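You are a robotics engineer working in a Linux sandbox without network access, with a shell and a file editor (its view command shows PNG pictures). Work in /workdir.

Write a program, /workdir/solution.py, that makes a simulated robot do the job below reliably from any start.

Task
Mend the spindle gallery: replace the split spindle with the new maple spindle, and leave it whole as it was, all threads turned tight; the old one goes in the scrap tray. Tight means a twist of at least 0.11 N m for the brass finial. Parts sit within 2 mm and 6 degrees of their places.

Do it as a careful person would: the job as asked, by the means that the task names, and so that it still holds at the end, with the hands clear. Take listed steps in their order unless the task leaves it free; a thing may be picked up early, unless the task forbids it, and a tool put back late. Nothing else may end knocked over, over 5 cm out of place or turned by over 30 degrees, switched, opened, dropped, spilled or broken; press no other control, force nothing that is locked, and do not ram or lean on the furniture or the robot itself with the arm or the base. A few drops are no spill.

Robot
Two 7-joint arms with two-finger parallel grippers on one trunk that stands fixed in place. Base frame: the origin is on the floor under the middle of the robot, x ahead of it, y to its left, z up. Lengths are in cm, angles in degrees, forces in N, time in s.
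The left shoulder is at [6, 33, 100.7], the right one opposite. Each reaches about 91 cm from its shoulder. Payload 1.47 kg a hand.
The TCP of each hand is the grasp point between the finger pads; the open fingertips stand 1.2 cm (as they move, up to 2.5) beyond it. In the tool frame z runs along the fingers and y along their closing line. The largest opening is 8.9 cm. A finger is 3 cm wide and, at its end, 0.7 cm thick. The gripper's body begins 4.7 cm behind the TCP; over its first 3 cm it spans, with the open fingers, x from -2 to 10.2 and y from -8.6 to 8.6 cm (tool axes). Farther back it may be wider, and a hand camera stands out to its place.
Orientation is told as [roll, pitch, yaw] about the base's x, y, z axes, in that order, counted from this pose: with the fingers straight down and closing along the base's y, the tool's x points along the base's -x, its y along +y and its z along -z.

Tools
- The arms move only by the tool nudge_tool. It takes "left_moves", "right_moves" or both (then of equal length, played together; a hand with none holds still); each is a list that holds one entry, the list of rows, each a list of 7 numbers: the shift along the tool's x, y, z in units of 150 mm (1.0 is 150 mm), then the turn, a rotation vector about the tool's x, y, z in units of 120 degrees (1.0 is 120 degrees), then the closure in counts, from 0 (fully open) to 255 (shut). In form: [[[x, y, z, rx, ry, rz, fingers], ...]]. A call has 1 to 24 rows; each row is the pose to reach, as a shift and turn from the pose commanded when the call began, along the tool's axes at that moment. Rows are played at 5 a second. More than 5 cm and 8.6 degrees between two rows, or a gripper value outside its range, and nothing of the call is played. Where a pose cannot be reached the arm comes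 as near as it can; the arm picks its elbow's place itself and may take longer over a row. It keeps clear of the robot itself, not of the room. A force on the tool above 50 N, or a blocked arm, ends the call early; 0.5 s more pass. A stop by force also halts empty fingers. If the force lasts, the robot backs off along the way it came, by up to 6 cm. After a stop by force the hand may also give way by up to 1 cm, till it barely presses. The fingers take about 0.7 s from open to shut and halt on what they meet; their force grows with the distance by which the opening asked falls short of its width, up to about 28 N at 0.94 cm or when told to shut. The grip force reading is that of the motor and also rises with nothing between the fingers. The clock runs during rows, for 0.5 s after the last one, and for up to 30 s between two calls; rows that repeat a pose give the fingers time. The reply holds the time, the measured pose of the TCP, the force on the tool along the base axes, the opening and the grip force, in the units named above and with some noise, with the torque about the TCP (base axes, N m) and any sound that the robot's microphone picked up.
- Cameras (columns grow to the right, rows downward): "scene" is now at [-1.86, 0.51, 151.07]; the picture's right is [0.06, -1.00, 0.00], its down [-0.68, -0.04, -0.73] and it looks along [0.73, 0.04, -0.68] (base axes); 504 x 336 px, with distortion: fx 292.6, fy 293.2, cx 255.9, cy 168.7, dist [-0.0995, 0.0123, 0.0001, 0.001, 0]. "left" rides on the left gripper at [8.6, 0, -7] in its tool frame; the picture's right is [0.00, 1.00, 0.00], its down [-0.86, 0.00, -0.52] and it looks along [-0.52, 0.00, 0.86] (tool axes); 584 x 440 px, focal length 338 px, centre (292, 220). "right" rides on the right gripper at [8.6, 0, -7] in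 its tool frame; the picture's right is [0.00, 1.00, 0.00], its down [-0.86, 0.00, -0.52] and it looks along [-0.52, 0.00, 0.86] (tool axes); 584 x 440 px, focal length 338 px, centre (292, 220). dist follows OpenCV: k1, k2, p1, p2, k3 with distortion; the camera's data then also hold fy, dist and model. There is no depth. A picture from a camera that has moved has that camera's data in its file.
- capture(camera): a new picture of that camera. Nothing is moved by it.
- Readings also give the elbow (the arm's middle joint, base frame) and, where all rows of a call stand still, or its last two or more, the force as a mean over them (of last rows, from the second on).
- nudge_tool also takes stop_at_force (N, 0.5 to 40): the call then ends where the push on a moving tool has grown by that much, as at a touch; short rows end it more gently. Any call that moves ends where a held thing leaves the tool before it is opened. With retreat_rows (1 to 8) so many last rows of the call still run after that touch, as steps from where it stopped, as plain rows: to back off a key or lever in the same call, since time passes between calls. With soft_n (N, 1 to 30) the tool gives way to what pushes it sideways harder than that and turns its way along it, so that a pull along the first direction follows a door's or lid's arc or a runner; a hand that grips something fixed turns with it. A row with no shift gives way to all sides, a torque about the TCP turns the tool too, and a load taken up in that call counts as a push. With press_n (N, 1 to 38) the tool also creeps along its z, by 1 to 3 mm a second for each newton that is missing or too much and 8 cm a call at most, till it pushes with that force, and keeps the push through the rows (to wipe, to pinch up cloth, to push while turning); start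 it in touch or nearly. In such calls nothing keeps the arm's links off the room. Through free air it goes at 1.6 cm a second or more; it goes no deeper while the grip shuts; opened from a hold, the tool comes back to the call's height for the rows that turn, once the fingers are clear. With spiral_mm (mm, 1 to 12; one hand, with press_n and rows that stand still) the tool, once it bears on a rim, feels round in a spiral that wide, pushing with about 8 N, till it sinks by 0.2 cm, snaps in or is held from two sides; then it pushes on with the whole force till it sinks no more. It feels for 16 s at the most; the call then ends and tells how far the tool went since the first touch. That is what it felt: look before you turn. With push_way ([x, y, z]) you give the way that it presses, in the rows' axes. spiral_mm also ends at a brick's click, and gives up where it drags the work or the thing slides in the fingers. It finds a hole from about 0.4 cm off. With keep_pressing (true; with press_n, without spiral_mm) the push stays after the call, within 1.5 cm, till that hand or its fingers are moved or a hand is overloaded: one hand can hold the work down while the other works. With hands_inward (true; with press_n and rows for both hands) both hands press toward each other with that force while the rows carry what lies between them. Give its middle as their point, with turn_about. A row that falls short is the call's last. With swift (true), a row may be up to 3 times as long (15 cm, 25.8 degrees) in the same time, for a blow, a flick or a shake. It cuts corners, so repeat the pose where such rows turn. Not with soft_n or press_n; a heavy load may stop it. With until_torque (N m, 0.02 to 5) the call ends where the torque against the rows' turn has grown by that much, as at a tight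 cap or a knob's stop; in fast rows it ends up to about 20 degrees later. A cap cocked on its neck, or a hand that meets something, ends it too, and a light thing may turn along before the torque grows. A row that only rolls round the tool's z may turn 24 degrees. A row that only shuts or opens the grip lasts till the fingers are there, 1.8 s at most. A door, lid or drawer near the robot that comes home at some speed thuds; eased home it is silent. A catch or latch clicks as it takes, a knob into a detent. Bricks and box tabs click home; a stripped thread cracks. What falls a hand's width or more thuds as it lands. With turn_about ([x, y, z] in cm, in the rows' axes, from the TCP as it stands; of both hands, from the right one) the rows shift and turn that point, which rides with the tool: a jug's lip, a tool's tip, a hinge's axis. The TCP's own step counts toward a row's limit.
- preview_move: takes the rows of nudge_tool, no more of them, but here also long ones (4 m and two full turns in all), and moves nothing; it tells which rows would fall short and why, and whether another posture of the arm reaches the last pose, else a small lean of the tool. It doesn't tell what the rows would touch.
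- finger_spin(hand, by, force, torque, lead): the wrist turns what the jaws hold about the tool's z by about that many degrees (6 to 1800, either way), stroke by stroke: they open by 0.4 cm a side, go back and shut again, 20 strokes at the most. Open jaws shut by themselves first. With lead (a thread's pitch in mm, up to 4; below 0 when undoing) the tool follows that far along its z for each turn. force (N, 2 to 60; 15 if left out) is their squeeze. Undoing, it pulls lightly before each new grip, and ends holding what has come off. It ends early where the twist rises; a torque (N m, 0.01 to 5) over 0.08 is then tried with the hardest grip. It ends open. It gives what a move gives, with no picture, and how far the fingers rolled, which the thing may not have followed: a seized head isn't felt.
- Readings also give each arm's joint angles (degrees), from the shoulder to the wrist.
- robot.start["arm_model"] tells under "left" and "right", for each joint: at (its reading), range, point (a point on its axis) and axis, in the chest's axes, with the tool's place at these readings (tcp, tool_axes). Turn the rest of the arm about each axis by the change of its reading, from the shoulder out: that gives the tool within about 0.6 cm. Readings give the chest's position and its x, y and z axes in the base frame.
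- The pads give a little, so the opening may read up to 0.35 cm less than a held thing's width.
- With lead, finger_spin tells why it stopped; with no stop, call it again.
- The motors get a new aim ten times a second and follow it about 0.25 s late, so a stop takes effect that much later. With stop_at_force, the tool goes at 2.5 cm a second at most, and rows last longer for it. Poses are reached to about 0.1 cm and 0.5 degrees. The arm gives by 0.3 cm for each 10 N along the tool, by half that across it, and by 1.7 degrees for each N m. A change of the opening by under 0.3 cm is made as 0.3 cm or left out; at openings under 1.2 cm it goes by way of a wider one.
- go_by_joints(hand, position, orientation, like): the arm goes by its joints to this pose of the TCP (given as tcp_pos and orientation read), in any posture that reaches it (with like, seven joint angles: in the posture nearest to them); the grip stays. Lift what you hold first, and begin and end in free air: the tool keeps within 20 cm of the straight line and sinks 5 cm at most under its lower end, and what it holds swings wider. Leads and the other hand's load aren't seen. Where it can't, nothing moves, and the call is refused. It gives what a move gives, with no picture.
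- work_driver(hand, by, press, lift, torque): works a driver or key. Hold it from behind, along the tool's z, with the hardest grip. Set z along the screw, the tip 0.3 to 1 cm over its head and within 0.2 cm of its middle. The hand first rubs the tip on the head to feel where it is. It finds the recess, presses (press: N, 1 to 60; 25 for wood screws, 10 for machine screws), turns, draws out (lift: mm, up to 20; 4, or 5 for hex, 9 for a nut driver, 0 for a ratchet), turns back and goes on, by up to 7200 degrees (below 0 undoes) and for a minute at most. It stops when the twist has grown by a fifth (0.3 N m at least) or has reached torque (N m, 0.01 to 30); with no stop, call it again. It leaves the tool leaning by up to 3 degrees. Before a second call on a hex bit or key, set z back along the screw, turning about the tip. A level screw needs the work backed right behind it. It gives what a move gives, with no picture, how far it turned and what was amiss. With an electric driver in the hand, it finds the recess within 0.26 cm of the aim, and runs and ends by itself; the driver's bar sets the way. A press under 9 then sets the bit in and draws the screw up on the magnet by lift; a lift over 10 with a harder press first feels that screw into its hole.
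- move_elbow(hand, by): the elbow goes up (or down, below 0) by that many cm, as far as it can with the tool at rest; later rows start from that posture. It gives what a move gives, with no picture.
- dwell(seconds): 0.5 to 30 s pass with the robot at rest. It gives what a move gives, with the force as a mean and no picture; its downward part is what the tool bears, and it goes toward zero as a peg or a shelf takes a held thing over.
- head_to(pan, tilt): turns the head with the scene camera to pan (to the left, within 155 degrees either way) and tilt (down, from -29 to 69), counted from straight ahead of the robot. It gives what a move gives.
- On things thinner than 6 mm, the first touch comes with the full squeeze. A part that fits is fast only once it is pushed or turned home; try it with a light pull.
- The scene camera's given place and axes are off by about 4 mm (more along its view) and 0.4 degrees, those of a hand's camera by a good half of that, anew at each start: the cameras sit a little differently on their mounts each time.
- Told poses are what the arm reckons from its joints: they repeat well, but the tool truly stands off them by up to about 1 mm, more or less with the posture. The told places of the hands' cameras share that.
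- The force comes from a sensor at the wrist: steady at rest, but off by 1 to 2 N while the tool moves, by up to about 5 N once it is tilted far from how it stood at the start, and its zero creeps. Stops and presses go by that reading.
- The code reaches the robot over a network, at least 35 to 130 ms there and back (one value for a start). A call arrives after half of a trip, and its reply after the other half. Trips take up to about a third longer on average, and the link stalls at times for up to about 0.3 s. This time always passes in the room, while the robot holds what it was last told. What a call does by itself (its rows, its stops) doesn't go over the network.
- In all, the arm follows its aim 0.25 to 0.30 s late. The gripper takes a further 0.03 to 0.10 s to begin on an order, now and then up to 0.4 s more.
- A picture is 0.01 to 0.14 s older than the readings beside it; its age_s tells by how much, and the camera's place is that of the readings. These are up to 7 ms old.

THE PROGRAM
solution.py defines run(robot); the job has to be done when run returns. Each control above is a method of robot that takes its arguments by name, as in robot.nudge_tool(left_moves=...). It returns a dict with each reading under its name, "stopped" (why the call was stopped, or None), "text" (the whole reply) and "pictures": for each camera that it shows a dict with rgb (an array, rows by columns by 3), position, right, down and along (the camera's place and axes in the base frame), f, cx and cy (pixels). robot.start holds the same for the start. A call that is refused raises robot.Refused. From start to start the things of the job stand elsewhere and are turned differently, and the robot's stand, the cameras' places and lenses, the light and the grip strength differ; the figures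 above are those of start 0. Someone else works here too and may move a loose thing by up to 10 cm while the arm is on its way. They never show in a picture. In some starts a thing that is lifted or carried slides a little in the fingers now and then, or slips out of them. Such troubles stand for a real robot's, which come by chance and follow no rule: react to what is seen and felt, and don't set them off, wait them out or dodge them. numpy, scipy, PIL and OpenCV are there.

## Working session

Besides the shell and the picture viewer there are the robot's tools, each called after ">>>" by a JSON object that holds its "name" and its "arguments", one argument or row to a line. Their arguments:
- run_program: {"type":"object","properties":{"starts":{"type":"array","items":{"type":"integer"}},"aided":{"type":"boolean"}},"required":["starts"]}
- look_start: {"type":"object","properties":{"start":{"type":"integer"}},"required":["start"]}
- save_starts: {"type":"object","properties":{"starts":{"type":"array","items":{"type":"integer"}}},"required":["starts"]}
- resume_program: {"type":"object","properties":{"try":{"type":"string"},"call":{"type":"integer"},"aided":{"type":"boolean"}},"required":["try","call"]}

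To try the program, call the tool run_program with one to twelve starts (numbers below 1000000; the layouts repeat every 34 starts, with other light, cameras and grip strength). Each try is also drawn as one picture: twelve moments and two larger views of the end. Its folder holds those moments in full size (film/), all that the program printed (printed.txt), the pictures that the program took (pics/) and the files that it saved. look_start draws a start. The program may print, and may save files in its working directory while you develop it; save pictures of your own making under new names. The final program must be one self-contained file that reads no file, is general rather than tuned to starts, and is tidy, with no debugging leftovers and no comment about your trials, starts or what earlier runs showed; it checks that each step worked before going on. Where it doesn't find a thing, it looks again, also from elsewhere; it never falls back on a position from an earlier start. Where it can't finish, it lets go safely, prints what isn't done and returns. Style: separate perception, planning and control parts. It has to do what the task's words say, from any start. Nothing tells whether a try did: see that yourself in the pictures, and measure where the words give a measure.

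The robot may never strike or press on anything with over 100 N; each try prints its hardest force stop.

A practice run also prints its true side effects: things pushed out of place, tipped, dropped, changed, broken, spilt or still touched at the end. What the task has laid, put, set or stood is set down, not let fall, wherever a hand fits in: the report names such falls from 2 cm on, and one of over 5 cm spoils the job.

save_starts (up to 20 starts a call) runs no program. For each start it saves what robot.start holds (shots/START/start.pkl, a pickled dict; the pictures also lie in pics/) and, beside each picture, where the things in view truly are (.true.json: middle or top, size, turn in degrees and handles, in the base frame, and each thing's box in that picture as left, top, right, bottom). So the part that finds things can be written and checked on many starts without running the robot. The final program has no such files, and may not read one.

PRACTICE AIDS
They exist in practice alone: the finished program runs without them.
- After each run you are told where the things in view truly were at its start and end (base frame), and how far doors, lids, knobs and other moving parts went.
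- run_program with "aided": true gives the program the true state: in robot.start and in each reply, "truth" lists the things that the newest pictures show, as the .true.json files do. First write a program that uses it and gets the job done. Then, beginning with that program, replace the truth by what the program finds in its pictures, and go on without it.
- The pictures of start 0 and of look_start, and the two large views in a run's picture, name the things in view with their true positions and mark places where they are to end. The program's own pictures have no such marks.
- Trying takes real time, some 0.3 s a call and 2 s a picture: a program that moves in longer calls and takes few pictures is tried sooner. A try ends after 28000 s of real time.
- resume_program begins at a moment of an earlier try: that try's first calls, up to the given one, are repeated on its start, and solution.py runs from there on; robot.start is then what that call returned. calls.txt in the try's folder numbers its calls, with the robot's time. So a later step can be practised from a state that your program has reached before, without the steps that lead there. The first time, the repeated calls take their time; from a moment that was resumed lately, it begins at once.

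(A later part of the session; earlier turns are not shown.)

View /workdir/pics/a.png

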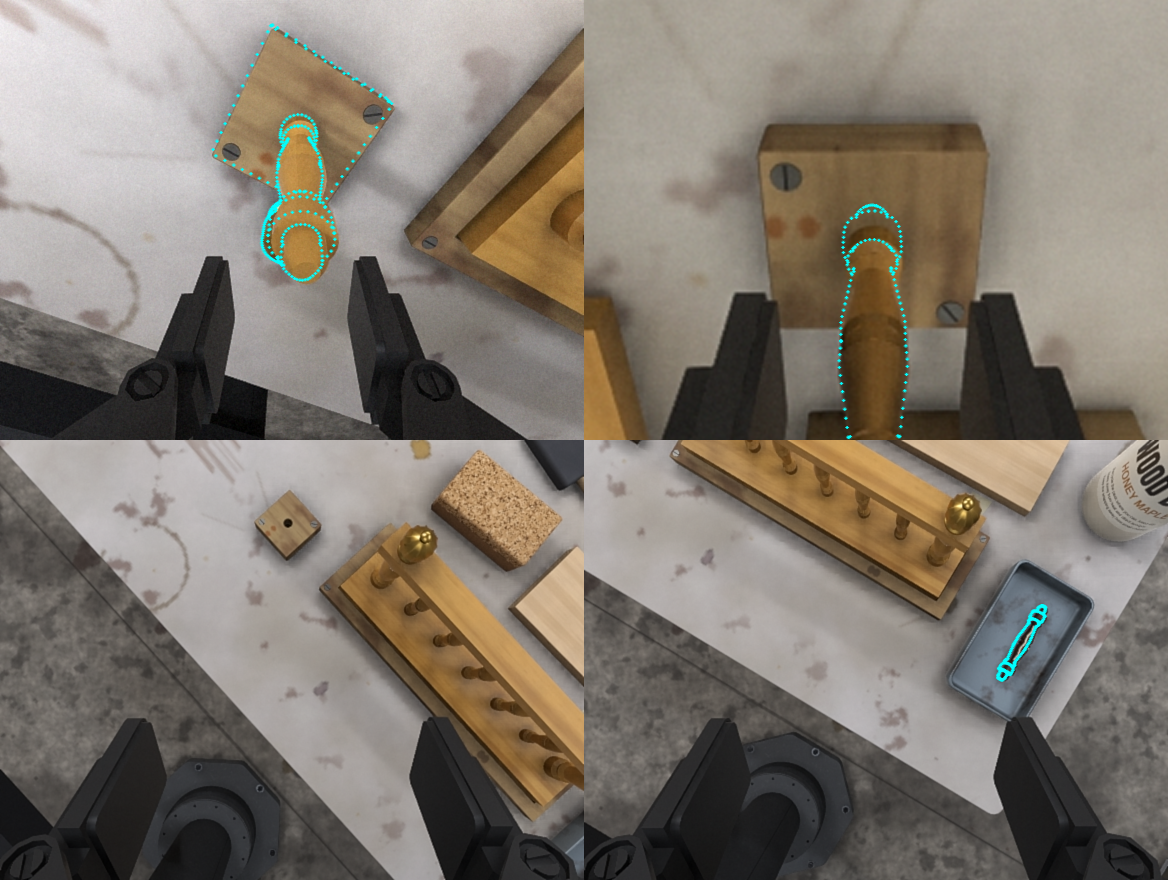

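```bash
cd /workdir && wc -l src/*.py && cat build.sh && cat src/geometry.py src/shapes.py src/parts.py
```

```text
   235 src/aided.py
   226 src/control.py
    31 src/exp.py
    88 src/geometry.py
   383 src/job.py
    83 src/log.py
    49 src/parts.py
   350 src/plan.py
    91 src/shapes.py
   237 src/view.py
   245 src/world.py
  2018 total
#!/bin/bash
# build.sh [extra ...]: the program, with development files appended
cd /workdir/src
cat geometry.py shapes.py parts.py view.py world.py plan.py control.py job.py > ../solution.py
for f in "$@"; do cat $f.py >> ../solution.py; done
cd ..; python3 -m py_compile solution.py && wc -l solution.py
"""Mend the spindle gallery: swap the split spindle for the new one and screw the rail down again.

Lengths are in cm, angles in degrees, forces in N and torques in N m, all in the base frame.
"""
from functools import cached_property, lru_cache
from itertools import islice, product
from typing import Callable, NamedTuple

import cv2
import numpy as np
from scipy.spatial.transform import Rotation


class Trouble(Exception):
    """The job cannot go on."""


class Mishap(Exception):
    """A step went wrong in a way that a new look and a new try may mend."""


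class Blocked(Mishap):
    """The hand cannot get to where it was meant to go."""


# --------------------------------------------------------------------------------------
# Geometry
# --------------------------------------------------------------------------------------

UP = np.array([0.0, 0.0, 1.0])
FINGERS_DOWN = np.diag([-1.0, 1.0, -1.0])


def rotation(vector):
    """The turn about `vector` by its length in degrees."""
    return cv2.Rodrigues(np.radians(np.asarray(vector, float)))[0]


def turn(axis, degrees):
    return rotation(np.eye(3)["xyz".index(axis)] * degrees)


def wrap(degrees, period=360.0):
    return (degrees + period / 2) % period - period / 2


def bearing(vector):
    return float(np.degrees(np.arctan2(vector[1], vector[0])))


def unit(vector):
    return vector / np.maximum(np.linalg.norm(vector, axis=-1, keepdims=True), 1e-9)


class Pose:
    """A tool pose: fingers down, leaned about their closing line, then turned about the vertical."""

    def __init__(self, p, yaw, lean=0.0):
        self.p, self.yaw, self.lean = np.array(p, float), float(yaw), float(lean)
        self.R = turn("z", yaw) @ turn("y", lean) @ FINGERS_DOWN

    @classmethod
    def placing(cls, local, point, yaw, lean):
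        """The pose that brings `local`, a point in the tool's axes, to `point`."""
        return cls(point - cls(point, yaw, lean).R @ local, yaw, lean)

    def shifted(self, shift):
        return Pose(self.p + shift, self.yaw, self.lean)

    def raised(self, by):
        return self.shifted(UP * by)

    def at_height(self, z):
        return self.raised(z - self.p[2])

    def toward(self, other, part):
        return Pose(self.p + part * (other.p - self.p), self.yaw + part * (other.yaw - self.yaw),
                    self.lean + part * (other.lean - self.lean))

    def swung(self, centre, angle):
        """This pose turned about the vertical through `centre`."""
        return Pose(centre + turn("z", angle) @ (self.p - centre), self.yaw + angle, self.lean)

    def steps(self, goal, length, angle):
        """Poses on the straight way to `goal`, at most `length` and `angle` apart."""
        count = max(np.linalg.norm(goal.p - self.p) / length,
                    np.hypot(goal.yaw - self.yaw, goal.lean - self.lean) / angle, 1)
        return [self.toward(goal, part) for part in np.linspace(0, 1, int(np.ceil(count)) + 1)[1:]]


class Solid:
    """A solid about the z axis: turned to `profile` (height, radius), or square-cut with `half` sides."""

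    def __init__(self, profile, at=(0, 0), half=None):
        self.heights, self.radii = np.array(profile, float).T
        self.at, self.half = np.array([*at, 0.0]), half
        if half is None:
            angles = np.linspace(0, 2 * np.pi, 28, endpoint=False)
            ring = np.c_[np.cos(angles), np.sin(angles)]
        else:
            ring = np.array([[1, 1], [-1, 1], [-1, -1], [1, -1]]) * half
        self.rings = np.array([[(*(r * corner), z) for corner in ring] for z, r in profile]) + self.at
        self.low, self.high = self.rings.min(axis=(0, 1)), self.rings.max(axis=(0, 1))

    @cached_property
    def edges(self):
        """Short pieces of all edges: middle, direction and the normals of the two faces that meet."""
        ends = self.rings[[0, -1]] * [0, 0, 1] + self.at
        grid = np.concatenate([ends[:1], self.rings, ends[1:]])
        beside = np.roll(grid, -1, axis=1)
        faces = unit(np.cross(beside[1:] - grid[:-1], grid[1:] - beside[:-1]))
        rims = np.stack([grid[1:-1], beside[1:-1], faces[:-1], faces[1:]], axis=2)
        ribs = np.stack([grid[1:-2], grid[2:-1], faces[1:-1], np.roll(faces, 1, axis=1)[1:-1]], axis=2)
        pieces = []
        for start, end, one, other in [*rims.reshape(-1, 4, 3), *ribs.reshape(-1, 4, 3)]:
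            count = int(np.ceil(np.linalg.norm(end - start) / (0.2 if self.half is None else 0.4)))
            pieces += [(start + (end - start) * (k + 0.5) / count, (end - start) / count, one, other)
                       for k in range(count)]
        return np.array(pieces)

    @cached_property
    def cloud(self):
        """Points on the surface, a few millimetres apart."""
        points = np.concatenate([self.rings.reshape(-1, 3), self.edges[:, 0]])
        return points[np.unique((points / 0.45).round(), axis=0, return_index=True)[1]]

    def holds(self, points, margin):
        result = np.all((points > self.low - margin) & (points < self.high + margin), axis=-1)
        if self.half is None:
            x, y, z = (points[result] - self.at).T
            result[result] = np.hypot(x, y) < np.interp(z, self.heights, self.radii) + margin
        return result


def block(length, width, bottom, top, at=(0, 0)):
    return Solid([(bottom, 1), (top, 1)], at, (length / 2, width / 2))


def disc(radius, height, at=(0, 0)):
    return Solid([(height - 0.005, radius), (height + 0.005, radius)], at)


class Body:
    """Solids that are fixed to each other, at a place `p` with axes `R`."""

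    def __init__(self, solids, p=(0, 0, 0), R=np.eye(3)):
        self.solids, self.p, self.R = solids, np.array(p, float), R

    def at(self, p, R=None):
        return Body(self.solids, p, self.R if R is None else R)

    def within(self, frame):
        """This body in the axes of `frame`."""
        return self.at((self.p - frame.p) @ frame.R, frame.R.T @ self.R)

    def riding(self, frame):
        """This body, given in the axes of `frame`, in those that `frame` is given in."""
        return self.at(frame.p + frame.R @ self.p, frame.R @ self.R)

    def point(self, local):
        return np.asarray(local, float) @ self.R.T + self.p

    def local(self, points):
        return (points - self.p) @ self.R

    def cloud(self):
        return self.point(np.concatenate([solid.cloud for solid in self.solids]))

    def holds(self, points, margin=0.0):
        local = self.local(points)
        return np.any([solid.holds(local, margin) for solid in self.solids], axis=0)

    def outline(self, eye):
        """The pieces of edge that may show from `eye`: middles, directions and outward normals."""
        middle, along, one, other = np.concatenate([s.edges for s in self.solids]).transpose(1, 0, 2)
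        sight = self.local(eye) - middle
        first, second = (one * sight).sum(1) > 0, (other * sight).sum(1) > 0
        shows = (first != second) | (first & second & ((one * other).sum(1) < 0.5))
        return self.point(middle[shows]), along[shows] @ self.R.T, unit(one + other)[shows] @ self.R.T


# --------------------------------------------------------------------------------------
# The shapes of the parts and of the hands
# --------------------------------------------------------------------------------------

def both_ends(profile):
    return [(-z, r) for z, r in profile[:0:-1]] + profile


# The gallery's axes: x along it, y toward the robot, z up from the bench.
BENCH_HEIGHT = 80.0
STUDS, SOCKETS = (-12.8, 12.8), (-8.5, -4.25, 0.0, 4.25, 8.5)
BASE_TOP, STUD_TOP, TRAY_FLOOR = 2.6, 11.9, 0.4
SPINDLE_SEAT, RAIL_SEAT, FINIAL_SEAT, SPARE_SEAT = 6.1, 10.3, 12.6, 5.1
FINIAL_FOOT, FINIAL_BORE, THREAD, PITCH = 1.6, 0.3, 0.6, 0.1

POST = [(2.6, 1.2), (3.2, 1.2), (3.8, 0.7), (6.1, 1.1), (8.4, 0.7), (9.0, 1.2), (9.6, 1.2)]
STUD = [(9.6, 0.3), (STUD_TOP - 0.1, 0.3), (STUD_TOP, 0.22)]
BASE = Body([block(30, 7, 0.6, BASE_TOP)] + [Solid(profile, (x, 0)) for profile in (POST, STUD) for x in STUDS])
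PLINTH = Body([block(33, 10, 0, 1.25)])
HOLDER = Body([block(5, 5, 0, 1.3)])
TRAY = Body([block(14.6, 8.6, 0, TRAY_FLOOR)] + [block(14.6, 0.3, 0, 2.4, (0, y)) for y in (-4.2, 4.2)]
            + [block(0.3, 8.6, 0, 2.4, (x, 0)) for x in (-7.2, 7.2)])
RAIL = Body([block(29.2, 2.6, -0.7, 0.7)] + [disc(0.42, z, (x, 0)) for x in STUDS for z in (-0.7, 0.7)])
SPINDLE = Body([Solid(both_ends([(0, 0.6), (0.5, 0.62), (2.2, 0.4), (2.46, 0.55), (2.68, 0.45), (2.92, 0.65),
                                 (3.5, 0.65), (3.51, 0.37), (4.15, 0.37), (4.4, 0.22)]))])
FINIAL = Body([Solid([(-FINIAL_FOOT, 0.95), (-1.33, 0.95), (-1.17, 0.67), (-0.9, 0.67), (-0.56, 1.11),
                      (0.52, 1.11), (0.8, 0.92), (1.0, 0.56), (1.07, 0.33), (1.55, 0.38), (1.87, 0.02)])])

TIP, PAD_HALF = 2.52, 1.5
LENS, SIGHT = np.array([8.6, 0, -7]), np.array([-0.52, 0, 0.86])
HOUSING = [block(6.2, 10.6, -16, -4.7), block(11, 11, -30, -16), block(3.8, 2.8, -9.9, -6.3, (8.8, 0)),
           block(4, 1.2, -13, -8, (5, 0)), block(3.6, 4, -11.5, -7.4, (-4.7, 0))]


@lru_cache
def fingers(width):
    """The two fingers with their links at an opening, in the tool's axes."""
    tip = np.interp(width, [3.2, 4.3, 6.5, 8.9], [TIP, 2.42, 2.0, 1.25])
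    spread = np.interp(width, [0, 4.3, 8.9], [5.2, 6.9, 8.6]) - width / 2
    pieces = [(3, 0, 0.7, 1.1, 0), (3, 0, 1.35, 4, 1.1), (2.6, 0, 1.8, 7.5, 4), (1.5, 1.8, 3.3, 8, 4.7),
              (1.5, 3.3, spread, 9, 5.7)]
    return Body([block(wide, outer - inner, tip - back, tip - front, (0, side * (width + inner + outer) / 2))
                 for side in (-1, 1) for wide, inner, outer, back, front in pieces])


def hand_shape(width):
    return Body(fingers(round(width, 1)).solids + HOUSING)
```

```bash
cd /workdir && cat src/view.py src/world.py
```

```text
# --------------------------------------------------------------------------------------
# Perception
# --------------------------------------------------------------------------------------

COLOUR_AXES = np.array([[0.33, 0.33, 0.33], [0.7, 0, -0.7], [-0.7, 1.4, -0.7]], np.float32)
MOUNT_FREEDOM = (0.2, 0.2, 0.3, 0.2, 0.2, 0.2)


def sample(image, pixels):
    pixels = np.asarray(pixels, np.float32)
    return cv2.remap(image, pixels[..., 0], pixels[..., 1], cv2.INTER_LINEAR, borderMode=cv2.BORDER_REPLICATE)


def ramp(values, low, high):
    return np.clip((values - low) / (high - low), 0, 1)


class Camera:
    """What has been learned of a camera: how it sits on its mount, how warm it shows the bench, and
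    where it first saw the gallery's base. Each arm reckons its place a little differently."""

    def __init__(self):
        self.mount, self.cast, self.base = np.zeros(6), None, None


class View:
    """A picture with its camera. `hand` is the body of the fingers that stand in it."""

    def __init__(self, picture, camera, hand=None):
        self.picture, self.camera = picture, camera
        self.rgb = cv2.GaussianBlur(picture["rgb"].astype(np.float32), (0, 0), 0.6)
        self.size = np.array(self.rgb.shape[1::-1])
        self.given_axes = np.array([picture[k] for k in ("right", "down", "along")], float).T
        self.focal = np.array([picture["f"], picture.get("fy", picture["f"])])
        self.centre = np.array([picture["cx"], picture["cy"]]) - 0.5
        self.bend = picture.get("dist", (0, 0))[:2]
        self.clear = 1 - self.cover([hand] if hand else [], 5)
        self.clear[:2] = self.clear[-2:] = self.clear[:, :2] = self.clear[:, -2:] = 0
        light, warmth = self.rgb.mean(axis=2), np.log((self.rgb[..., 0] + 10) / (self.rgb[..., 2] + 10))
        if camera.cast is None:
            camera.cast = np.percentile(warmth[light > np.median(light)], 35)
        self.warmth, self.light = warmth - np.float32(camera.cast), light / np.float32(np.percentile(light, 80))

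    @property
    def eye(self):
        return self.picture["position"] + self.given_axes @ self.camera.mount[:3]

    def project(self, points):
        local = (points - self.eye) @ self.given_axes @ rotation(self.camera.mount[3:])
        flat = local[..., :2] / np.maximum(local[..., 2:], 0.01)
        r2 = np.minimum((flat ** 2).sum(-1, keepdims=True), 3)
        return flat * (1 + self.bend[0] * r2 + self.bend[1] * r2 ** 2) * self.focal + self.centre

    def cover(self, bodies, margin=0):
        """The mask of the pixels that `bodies` cover."""
        mask = np.zeros(self.rgb.shape[:2], np.uint8)
        for body in bodies:
            for solid in body.solids:
                rings = np.clip(self.project(body.point(solid.rings)), -3000, 3000).round().astype(np.int32)
                for pair in zip(rings, rings[1:]):
                    cv2.fillConvexPoly(mask, cv2.convexHull(np.concatenate(pair)), 1)
        return cv2.dilate(mask, np.ones((2 * margin + 1,) * 2, np.uint8))

    def sees(self, points, bodies):
        """Which of `points` are in the picture and hidden neither by `bodies` nor by the fingers."""
        columns, rows = np.clip(self.project(points), 0, self.size - 1).round().astype(int).T
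        seen = self.clear[rows, columns] > 0
        sight = self.eye - points[seen]
        steps = np.r_[0.06, np.arange(0.15, 3, 0.15), np.arange(3, 10, 0.35), np.arange(10, 26, 0.8)]
        steps = np.minimum(steps, np.linalg.norm(sight, axis=1, keepdims=True))
        path = points[seen, None] + unit(sight)[:, None] * steps[..., None]
        hidden = np.zeros(len(path), bool)
        for body in bodies:
            hidden[~hidden] = body.holds(path[~hidden]).any(axis=1)
        seen[seen] = ~hidden
        return seen


def golden(view):
    """How much each pixel looks like maple or brass."""
    return ramp(view.warmth, 0.5, 0.72)


def dark_brown(view):
    return ramp(view.warmth, 0.1, 0.25) * ramp(view.light, 0.5, 0.38)


def steel_blue(view):
    return ramp(view.warmth, -0.06, -0.16) * ramp(view.light, 0.12, 0.2)


def bare(view):
    return ramp(np.abs(view.warmth), 0.35, 0.25) * ramp(view.light, 0.5, 0.62)


def glow(view):
    """High on light, warm wood; low on dark wood and in holes."""
    return view.warmth + np.log(view.light + 0.01)


def share(views, body, tone, others=()):
    """The mean of `tone` over what shows of `body`; 0 where next to nothing of it shows."""
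    local = body.local(body.cloud())
    size = np.ptp(local, axis=0)
    core, values = body.point(local * (1 - 0.45 * size.min() / size)), [np.zeros(3)]
    for view in views:
        shown = view.sees(core, others)
        if shown.any():
            values.append(sample(tone(view), view.project(core[shown])[:, None])[:, 0])
    return float(np.concatenate(values).mean())


class Edges:
    """The outline of some bodies in a view, kept in the axes of the first."""

    def __init__(self, view, bodies, others):
        middle, along, outward = map(np.concatenate, zip(*(body.outline(view.eye) for body in bodies)))
        seen = view.sees(middle + 0.03 * outward, [*bodies, *others])
        middle, along = middle[seen], along[seen]
        run = view.project(middle + along / 2) - view.project(middle - along / 2)
        self.view, self.local = view, bodies[0].local(middle)
        self.normal = unit(run[:, ::-1] * [1, -1])
        self.length = np.minimum(np.linalg.norm(run, axis=1), 6)
        self.target = self.strength = None

    def match(self, body, reach):
        """Take the strongest edge in the picture across each piece, within about `reach` pixels."""
        pixels = self.view.project(body.point(self.local))
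        steps = np.arange(-2 * reach - 2, 2 * reach + 2.1, 0.5)
        across = pixels[:, None] + steps[:, None] * self.normal[:, None]
        aside = self.normal[:, None, ::-1] * [1.3, -1.3]
        colours = sum(sample(self.view.rgb, across + k * aside) for k in (-1, 0, 1)) / 3
        change = np.linalg.norm((colours[:, 3:] - colours[:, :-3]) @ COLOUR_AXES.T, axis=2)
        change /= colours.mean(axis=(1, 2))[:, None] + 40
        offsets = (steps[4:-1] + steps[1:-4]) / 2
        before, here, after = change[:, :-2], change[:, 1:-1], change[:, 2:]
        strength = here / (here + 0.08) * ((here >= before) & (here > after))
        pick = np.arange(len(here)), np.argmax(strength * np.exp(-0.5 * (offsets / reach) ** 2), axis=1)
        bend = np.minimum(before[pick] - 2 * here[pick] + after[pick], -1e-6)
        offset = offsets[pick[1]] + np.clip(0.25 * (before[pick] - after[pick]) / bend, -0.25, 0.25)
        self.target, self.strength = pixels + offset[:, None] * self.normal, strength[pick]

    def misses(self, body):
        return ((self.view.project(body.point(self.local)) - self.target) * self.normal).sum(1)


def fit(views, bodies, freedom, others=(), reach=6, axes=np.eye(3), mount=None):
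    """Move `bodies` as one till their outlines lie on the edges in `views`.

    `freedom` tells how far they may be off, as shifts along and turns about `axes`, and `reach`
    how many pixels that may be. A `mount` that is given is corrected as well. Gives the first
    body as it was moved and the share of the outline that was found.
    """
    scale = np.r_[freedom, MOUNT_FREEDOM if mount is not None else np.zeros(6)]
    free, x = np.flatnonzero(scale), np.zeros(12)
    mount = np.zeros(6) if mount is None else mount
    first, lead = mount.copy(), bodies[0]

    def moved(x):
        step = x * scale
        mount[:] = first + step[6:]
        return lead.at(lead.p + axes @ step[:3], rotation(axes @ step[3:6]) @ lead.R)

    def misses(x):
        now = moved(x)
        return np.concatenate([edges.misses(now) for edges in outlines])

    for stage, pixels in enumerate(np.geomspace(reach, 1.5, 6)):
        now = moved(x)
        if stage % 2 == 0:
            group = [body.within(lead).riding(now) for body in bodies]
            outlines = [edges for edges in (Edges(view, group, others) for view in views) if len(edges.local)]
            if not outlines:
                return now, 0.0
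        for edges in outlines:
            edges.match(now, pixels)
        length = np.concatenate([edges.length for edges in outlines])
        strength = np.concatenate([edges.strength for edges in outlines])
        miss, step, width = misses(x), np.zeros(len(free)), 0.4 * pixels
        slopes = np.array([(misses(x + 0.01 * np.eye(12)[k]) - miss) / 0.01 for k in free]).T
        for _ in range(6):
            weight = length / 6 * (strength * width / (width ** 2 + (miss + slopes @ step) ** 2)) ** 2
            step = -np.linalg.solve(slopes.T @ (slopes * weight[:, None]) + np.eye(len(free)),
                                    slopes.T @ (weight * miss) + x[free])
        x[free] += step
    found = length * ramp(strength, 0.12, 0.5) * np.exp(-0.5 * misses(x) ** 2)
    return moved(x), float(found.sum() / (length.sum() + 10))


class Map:
    """A grid over the bench about `middle`, on which a tone is seen from above."""

    def __init__(self, views, tone, middle, half, step, known=()):
        self.step = step
        xs, ys = (c + np.arange(-h, h + step / 2, step) for c, h in zip(middle, half))
        self.grid = np.stack(np.meshgrid(xs, ys, [0.0], indexing="ij"), axis=-1)[:, :, 0]
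        self.layers = [(view, tone(view), (view.clear * (1 - view.cover(known, 2))).astype(np.float32))
                       for view in views]
        self.levels = {}

    def level(self, z):
        if z not in self.levels:
            total, count = 0, 0
            for view, tone, shown in self.layers:
                pixels = view.project(self.grid + UP * z)
                weight = sample(shown, pixels)
                total, count = total + weight * sample(tone, pixels), count + weight
            self.levels[z] = total / np.maximum(count, 1)
        return self.levels[z]

    def match(self, bodies, heights, rim):
        """For each place: how well cuts through `bodies` at `heights` fill with the tone, and
        how free of it they are within `rim` around. The bodies stand about x = y = 0."""
        radius = max(np.abs(body.cloud()[:, :2]).max() for body in bodies) + 1.5 * rim
        ticks = np.arange(-int(radius / self.step), int(radius / self.step) + 1) * self.step
        patch = np.stack(np.meshgrid(ticks, ticks, [0.0], indexing="ij"), axis=-1)[:, :, 0]
        score = 0
        for z in heights:
            inside = np.any([body.holds(patch + UP * z, 0.01) for body in bodies], axis=0)
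            gap = cv2.distanceTransform((~inside).astype(np.uint8), cv2.DIST_L2, 3) * self.step
            around = (gap > 0.4 * rim) & (gap < 1.4 * rim)
            kernel = inside / max(inside.sum(), 1) - around / max(around.sum(), 1)
            score += cv2.filter2D(self.level(round(z, 1)), -1, kernel, borderType=cv2.BORDER_CONSTANT)
        return score / len(heights)

    def search(self, poses, heights, rim, count):
        """The `count` best places, each as its score and the lead body of one of the groups in `poses`."""
        scores = np.array([self.match(group, heights, rim) for group in poses])
        best, found = scores.max(axis=0), []
        for _ in range(count):
            cell = np.unravel_index(best.argmax(), best.shape)
            lead = poses[scores[(slice(None), *cell)].argmax()][0]
            found.append((float(best[cell]), lead.at(lead.p + self.grid[cell])))
            best[np.linalg.norm(self.grid - self.grid[cell], axis=2) < 3] = -1
        return found


class Kind(NamedTuple):
    """What a sort of part is like."""
    shape: Body
    tone: Callable
    axis: int       # the index of its long axis
    sink: float     # how deep it goes into or over its seat
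    rests: tuple    # the axes with which it can lie or stand on the bench
    lean: float     # the lean of the tool that it is best taken with
    neck: float     # how far over its middle it is taken when it stands,
    depth: float    # and how far the fingers then reach below that
    spots: tuple    # how far from its middle it can be taken when it lies, the best first


LYING = turn("y", 90)
RAILS = Kind(RAIL, golden, 0, 2.3, (np.eye(3), turn("x", 90), LYING), 25, 13.0, 1.6,
             (2.6, 0, -2.6, 5.5, -5.5, 13.2, -13.2))
FINIALS = Kind(FINIAL, golden, 2, THREAD + FINIAL_BORE, (np.eye(3), LYING, turn("y", 126)), 0, 0, 1.3, (0,))
SPINDLES = Kind(SPINDLE, golden, 2, 0.9, (LYING,), 0, 2.6, 2.5, (3.2, -3.2, 0))


class Part:
    """A part of the job, which is "seated", "loose", "held" or "lost".

    `seat` is its place in the gallery, `parking` how far along it the part is best set down,
    and `body` where it was last seen.
    """

    def __init__(self, name, kind, seat, parking=0.0):
        self.name, self.kind, self.tone, self.parking = name, kind, kind.tone, parking
        self.seat, self.body, self.state, self.tight = kind.shape.at(seat), None, "seated", False


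class World:
    """Where the things of the job are."""

    def __init__(self, base):
        self.rail = Part("rail", RAILS, (0, 0, RAIL_SEAT), 6)
        self.finials = [Part("right finial", FINIALS, (STUDS[0], 0, FINIAL_SEAT), -14),
                        Part("left finial", FINIALS, (STUDS[1], 0, FINIAL_SEAT), 26)]
        self.spindles = [Part("maple spindle", SPINDLES, (x, 0, SPINDLE_SEAT)) for x in SOCKETS]
        self.parts = [self.rail, *self.finials, *self.spindles]
        self.base = self.plinth = self.holder = self.tray = self.split = self.spare = self.chart = None
        self.move_base(base)

    @property
    def bench(self):
        return self.base.p[2]

    def move_base(self, base):
        self.base, self.plinth = base, PLINTH.riding(base)
        for part in self.seated():
            part.body = part.seat.riding(base)

    def add_spare(self, body, split):
        """Note the new spindle, which stands as `body` in its holder and is to take the seat of `split`."""
        self.split, split.name, split.tone = split, "split spindle", dark_brown
        self.spare = self.spindles[self.spindles.index(split)] = Part("new spindle", SPINDLES, split.seat.p)
        self.spare.body, self.spare.state = body, "loose"
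        self.parts.append(self.spare)
        self.holder = HOLDER.at(body.p - UP * SPARE_SEAT, self.base.R)

    def seat(self, part):
        part.body, part.state = part.seat.riding(self.base), "seated"

    def clutter(self, body):
        """The share of the bench under `body` that was not seen to be bare."""
        cells = (body.cloud() - self.chart.grid[0, 0])[:, None, 1::-1] / self.chart.step
        return 1 - float(sample(self.chart.level(self.bench), cells).mean())

    def seated(self):
        return [part for part in self.parts if part.state == "seated"]

    def gallery(self):
        return [self.base, *(part.body for part in self.seated())]

    def bodies(self, *without):
        """Everything that is known to stand somewhere."""
        parts = [part.body for part in self.parts if part.state in ("seated", "loose")]
        return [body for body in (self.base, self.plinth, self.holder, self.tray, *parts)
                if body and all(body is not other for other in without)]


def standing(body, kind):
    return abs(body.R[2, kind.axis]) > 0.75


def resting(shape, R, floor):
    """`shape` with the axes `R`, standing on `floor` over the origin."""
    body = shape.at(np.zeros(3), R)
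    return body.at(UP * (floor - body.cloud()[:, 2].min()))


def mark_of(result):
    return result[1]


def pixels_for(views, body, length):
    return length * views[0].focal[0] / min(np.linalg.norm(view.eye - body.p) for view in views)


def find_gallery(views, middle, half, yaws):
    """The base of the assembled gallery within `half` of `middle`, or None."""
    poses = [World(BASE.at(UP * BENCH_HEIGHT, turn("z", yaw))).gallery() for yaw in yaws]
    heights = BENCH_HEIGHT + np.array([BASE_TOP - 0.1, SPINDLE_SEAT, RAIL_SEAT, FINIAL_SEAT])
    score, base = Map(views, golden, middle, half, 0.5).search(poses, heights, 1.5, 1)[0]
    guess = World(base)
    base, found = fit(views, guess.gallery(), (1, 1, 0, 0, 0, 3), [guess.plinth], pixels_for(views, base, 0.7))
    return base if score > 0.2 and found > 0.5 else None


def calibrate(views, world, camera):
    """Correct the camera's mount and the gallery's place by views of it from several sides."""
    guess = World(fit(views, world.gallery(), (1, 1, 0, 0, 0, 1), [world.plinth], 22)[0])
    base, found = fit(views, guess.gallery(), (0.5, 0.5, 0.12, 0, 0, 1), [guess.plinth], 12, mount=camera.mount)
    if found < 0.55:
        camera.mount[:] = 0
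        return False
    camera.base = base
    world.move_base(base)
    return True


def find_tray(views, world):
    known, slab = world.bodies(world.tray), Body([block(14, 8, 0, 2)])
    poses = [[slab.at(UP * world.bench, turn("z", yaw))] for yaw in range(0, 180, 6)]
    chart = Map(views, steel_blue, world.base.p, (36, 52), 0.5, known)
    score, place = chart.search(poses, [world.bench + 1.2], 1.5, 1)[0]
    guesses = [TRAY.at((x, y, 0)).riding(place) for x, y in product((-0.7, 0, 0.7), repeat=2)]
    tray, found = max((fit(views, [guess], (1, 1, 0, 0, 0, 4), known, pixels_for(views, place, 0.5))
                       for guess in guesses), key=mark_of)
    return tray if score > 0.35 and found > 0.3 else None


def find_spare(views, world):
    """The maple spindle that stands upright beside the gallery, or None."""
    known, upright = world.bodies(), SPINDLE.at(UP * (world.bench + SPARE_SEAT))
    chart = Map(views, golden, world.base.p, (30, 45), 0.25, known)
    for _, body in chart.search([[upright]], world.bench + np.array([2.0, 3.5, 5, 6.5, 8.2]), 0.8, 3):
        body, found = fit(views, [body], (0.5, 0.5, 0, 0, 0, 0), known)
        if found > 0.45 and share(views, body, golden, known) > 0.6:
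            return body
    return None


def find_split(views, world):
    """The one dark spindle in the row, or None."""
    glows = [share(views, part.body, glow, world.bodies(part.body)) for part in world.spindles]
    darkest, second, *_ = np.argsort(glows)
    return world.spindles[darkest] if glows[darkest] < glows[second] - 0.35 else None


def take_stock(views, world):
    """Note the tray, the new spindle, the split one and where the bench is bare. False if one does not show."""
    world.tray = find_tray(views, world)
    spare, split = find_spare(views, world), find_split(views, world)
    if not (world.tray and spare and split):
        return False
    world.add_spare(spare, split)
    world.chart = Map(views, bare, world.base.p, (36, 52), 0.5, world.bodies())
    return True


def see_base(view, world, load=()):
    """Follow the gallery's base, which has some play in its plinth."""
    world.move_base(view.camera.base)
    group = [world.base, *(part.body for part in world.seated() if part.kind is SPINDLES)]
    base, found = fit([view], group, (0.3, 0.3, 0, 0, 0, 0.5), [*world.bodies(*group), *load], 7)
    if found > 0.4 and np.linalg.norm(base.p - world.base.p) < 0.5:
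        world.move_base(base)


def holes_show(views, rail, places, others=()):
    """Whether the rail's top shows holes at `places` along it; None where none of them is in view."""
    spots = rail.point([(x + aside, 0, 0.7) for aside in (0, -1.1, 1.1) for x in places])
    depths = []
    for view in views:
        if unit(view.eye - rail.p) @ rail.R[:, 2] > 0.25:
            shown = view.sees(spots + 0.05 * rail.R[:, 2], [rail, *others]).reshape(3, -1).all(axis=0)
            hole, *beside = sample(glow(view), view.project(spots).reshape(3, -1, 2))
            depths += list((np.minimum(*beside) - hole)[shown])
    return bool(np.median(depths) > 0.3) if depths else None


def right_way_up(views, rail):
    """`rail`, turned over if the sockets for the spindles show that to be how it lies."""
    over = rail.at(rail.p, rail.R @ turn("x", 180))
    return over if holes_show(views, rail, SOCKETS) or holes_show(views, over, SOCKETS) is False else rail


def match_part(views, world, part, body, slack):
    """Fit `part` where `body` stands, within about `slack`. Gives the body and a mark from 0 to 1."""
    known = world.bodies(part.body)
    reach = np.clip(pixels_for(views, body, slack), 3, 14)
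    body, found = fit(views, [body], (slack, slack, 0.03, 0, 0, 3), known, reach)
    free, better = fit(views, [body], (slack, slack, 0.5, 5, 5, 3), known, reach)
    if better > found + 0.1 and free.cloud()[:, 2].min() > world.bench - 0.25:
        body, found = free, better
    if part.kind is RAILS and holes_show(views, body, STUDS, known) is False:
        found /= 3
    return body, found * min(1.0, share(views, body, part.tone, known) / 0.6)


def seek_part(views, world, part, radius):
    """Search the bench within `radius` of its last place, and the seats that it may have fallen into, for a part."""
    half = max(radius, np.abs(part.kind.shape.cloud()).max() + radius / 2) + 4
    chart = Map(views, part.tone, part.body.p, (half, half), 0.25, world.bodies(world.tray))
    guesses = []
    for R in part.kind.rests:
        lowest = resting(part.kind.shape, R, world.bench)
        height = lowest.p[2] - world.bench
        yaws = range(0, 180, 3 if part.kind is RAILS else 12)
        poses = [[lowest.at(lowest.p, turn("z", yaw) @ R)] for yaw in yaws]
        for score, body in chart.search(poses, world.bench + height * np.array([0.5, 1, 1.4]), 0.9, 2):
            if (np.abs(world.tray.local(body.p)[:2]) < [7, 4]).all():
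                body = body.at(body.p + UP * TRAY_FLOOR)
            if score > 0.2:
                step = 360 if standing(body, part.kind) else 30 if part.kind is FINIALS else 180
                guesses += [body.at(body.p, turn("z", yaw) @ body.R) for yaw in range(0, 360, step)]
    seat = part.seat.riding(world.base)
    backs = [seat.at(seat.p + UP * part.kind.sink * k) for k in (0, 0.5, 1)]
    if part.kind is SPINDLES:
        backs.append(SPINDLE.at(world.holder.p + UP * SPARE_SEAT))
    for group, least in ((guesses, 0.45), (backs, 0.5), (guesses, 0.3)):
        body, mark = max((match_part(views, world, part, guess, 0.5) for guess in group),
                         key=mark_of, default=(None, 0))
        if mark > least:
            return right_way_up(views, body) if part.kind is RAILS else body
    return None


def see_hold(view, world, part, tool, hold):
    """How `part` lies in the fingers, in the tool's axes, or None. `hold` is how it lay before."""
    known, pads = world.bodies(), np.array([0, 0, TIP - 1.2])
    freedom = (0.3, 0.15, 0.5, 0, 3, 0.5 if part.kind is RAILS else 0)
    best, most = fit([view], [hold.riding(tool)], freedom, known, 6, tool.R)
    if most < 0.7:
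        for way, slide, tilt in product((0, -30, 30, -60), (0.4, 0.8, 1.2, 1.7, 2.3), (0, -10, 10, -22, 22)):
            R = turn("y", tilt)
            slid = hold.at(pads + R @ (hold.p - pads) + turn("y", way) @ UP * slide, R @ hold.R)
            slid, found = fit([view], [slid.riding(tool)], freedom, known, 7, tool.R)
            if found - abs(tilt) / 300 > max(most + 0.08, 0.5):
                best, most = slid, found
    return best.within(tool) if most > 0.45 else None
```

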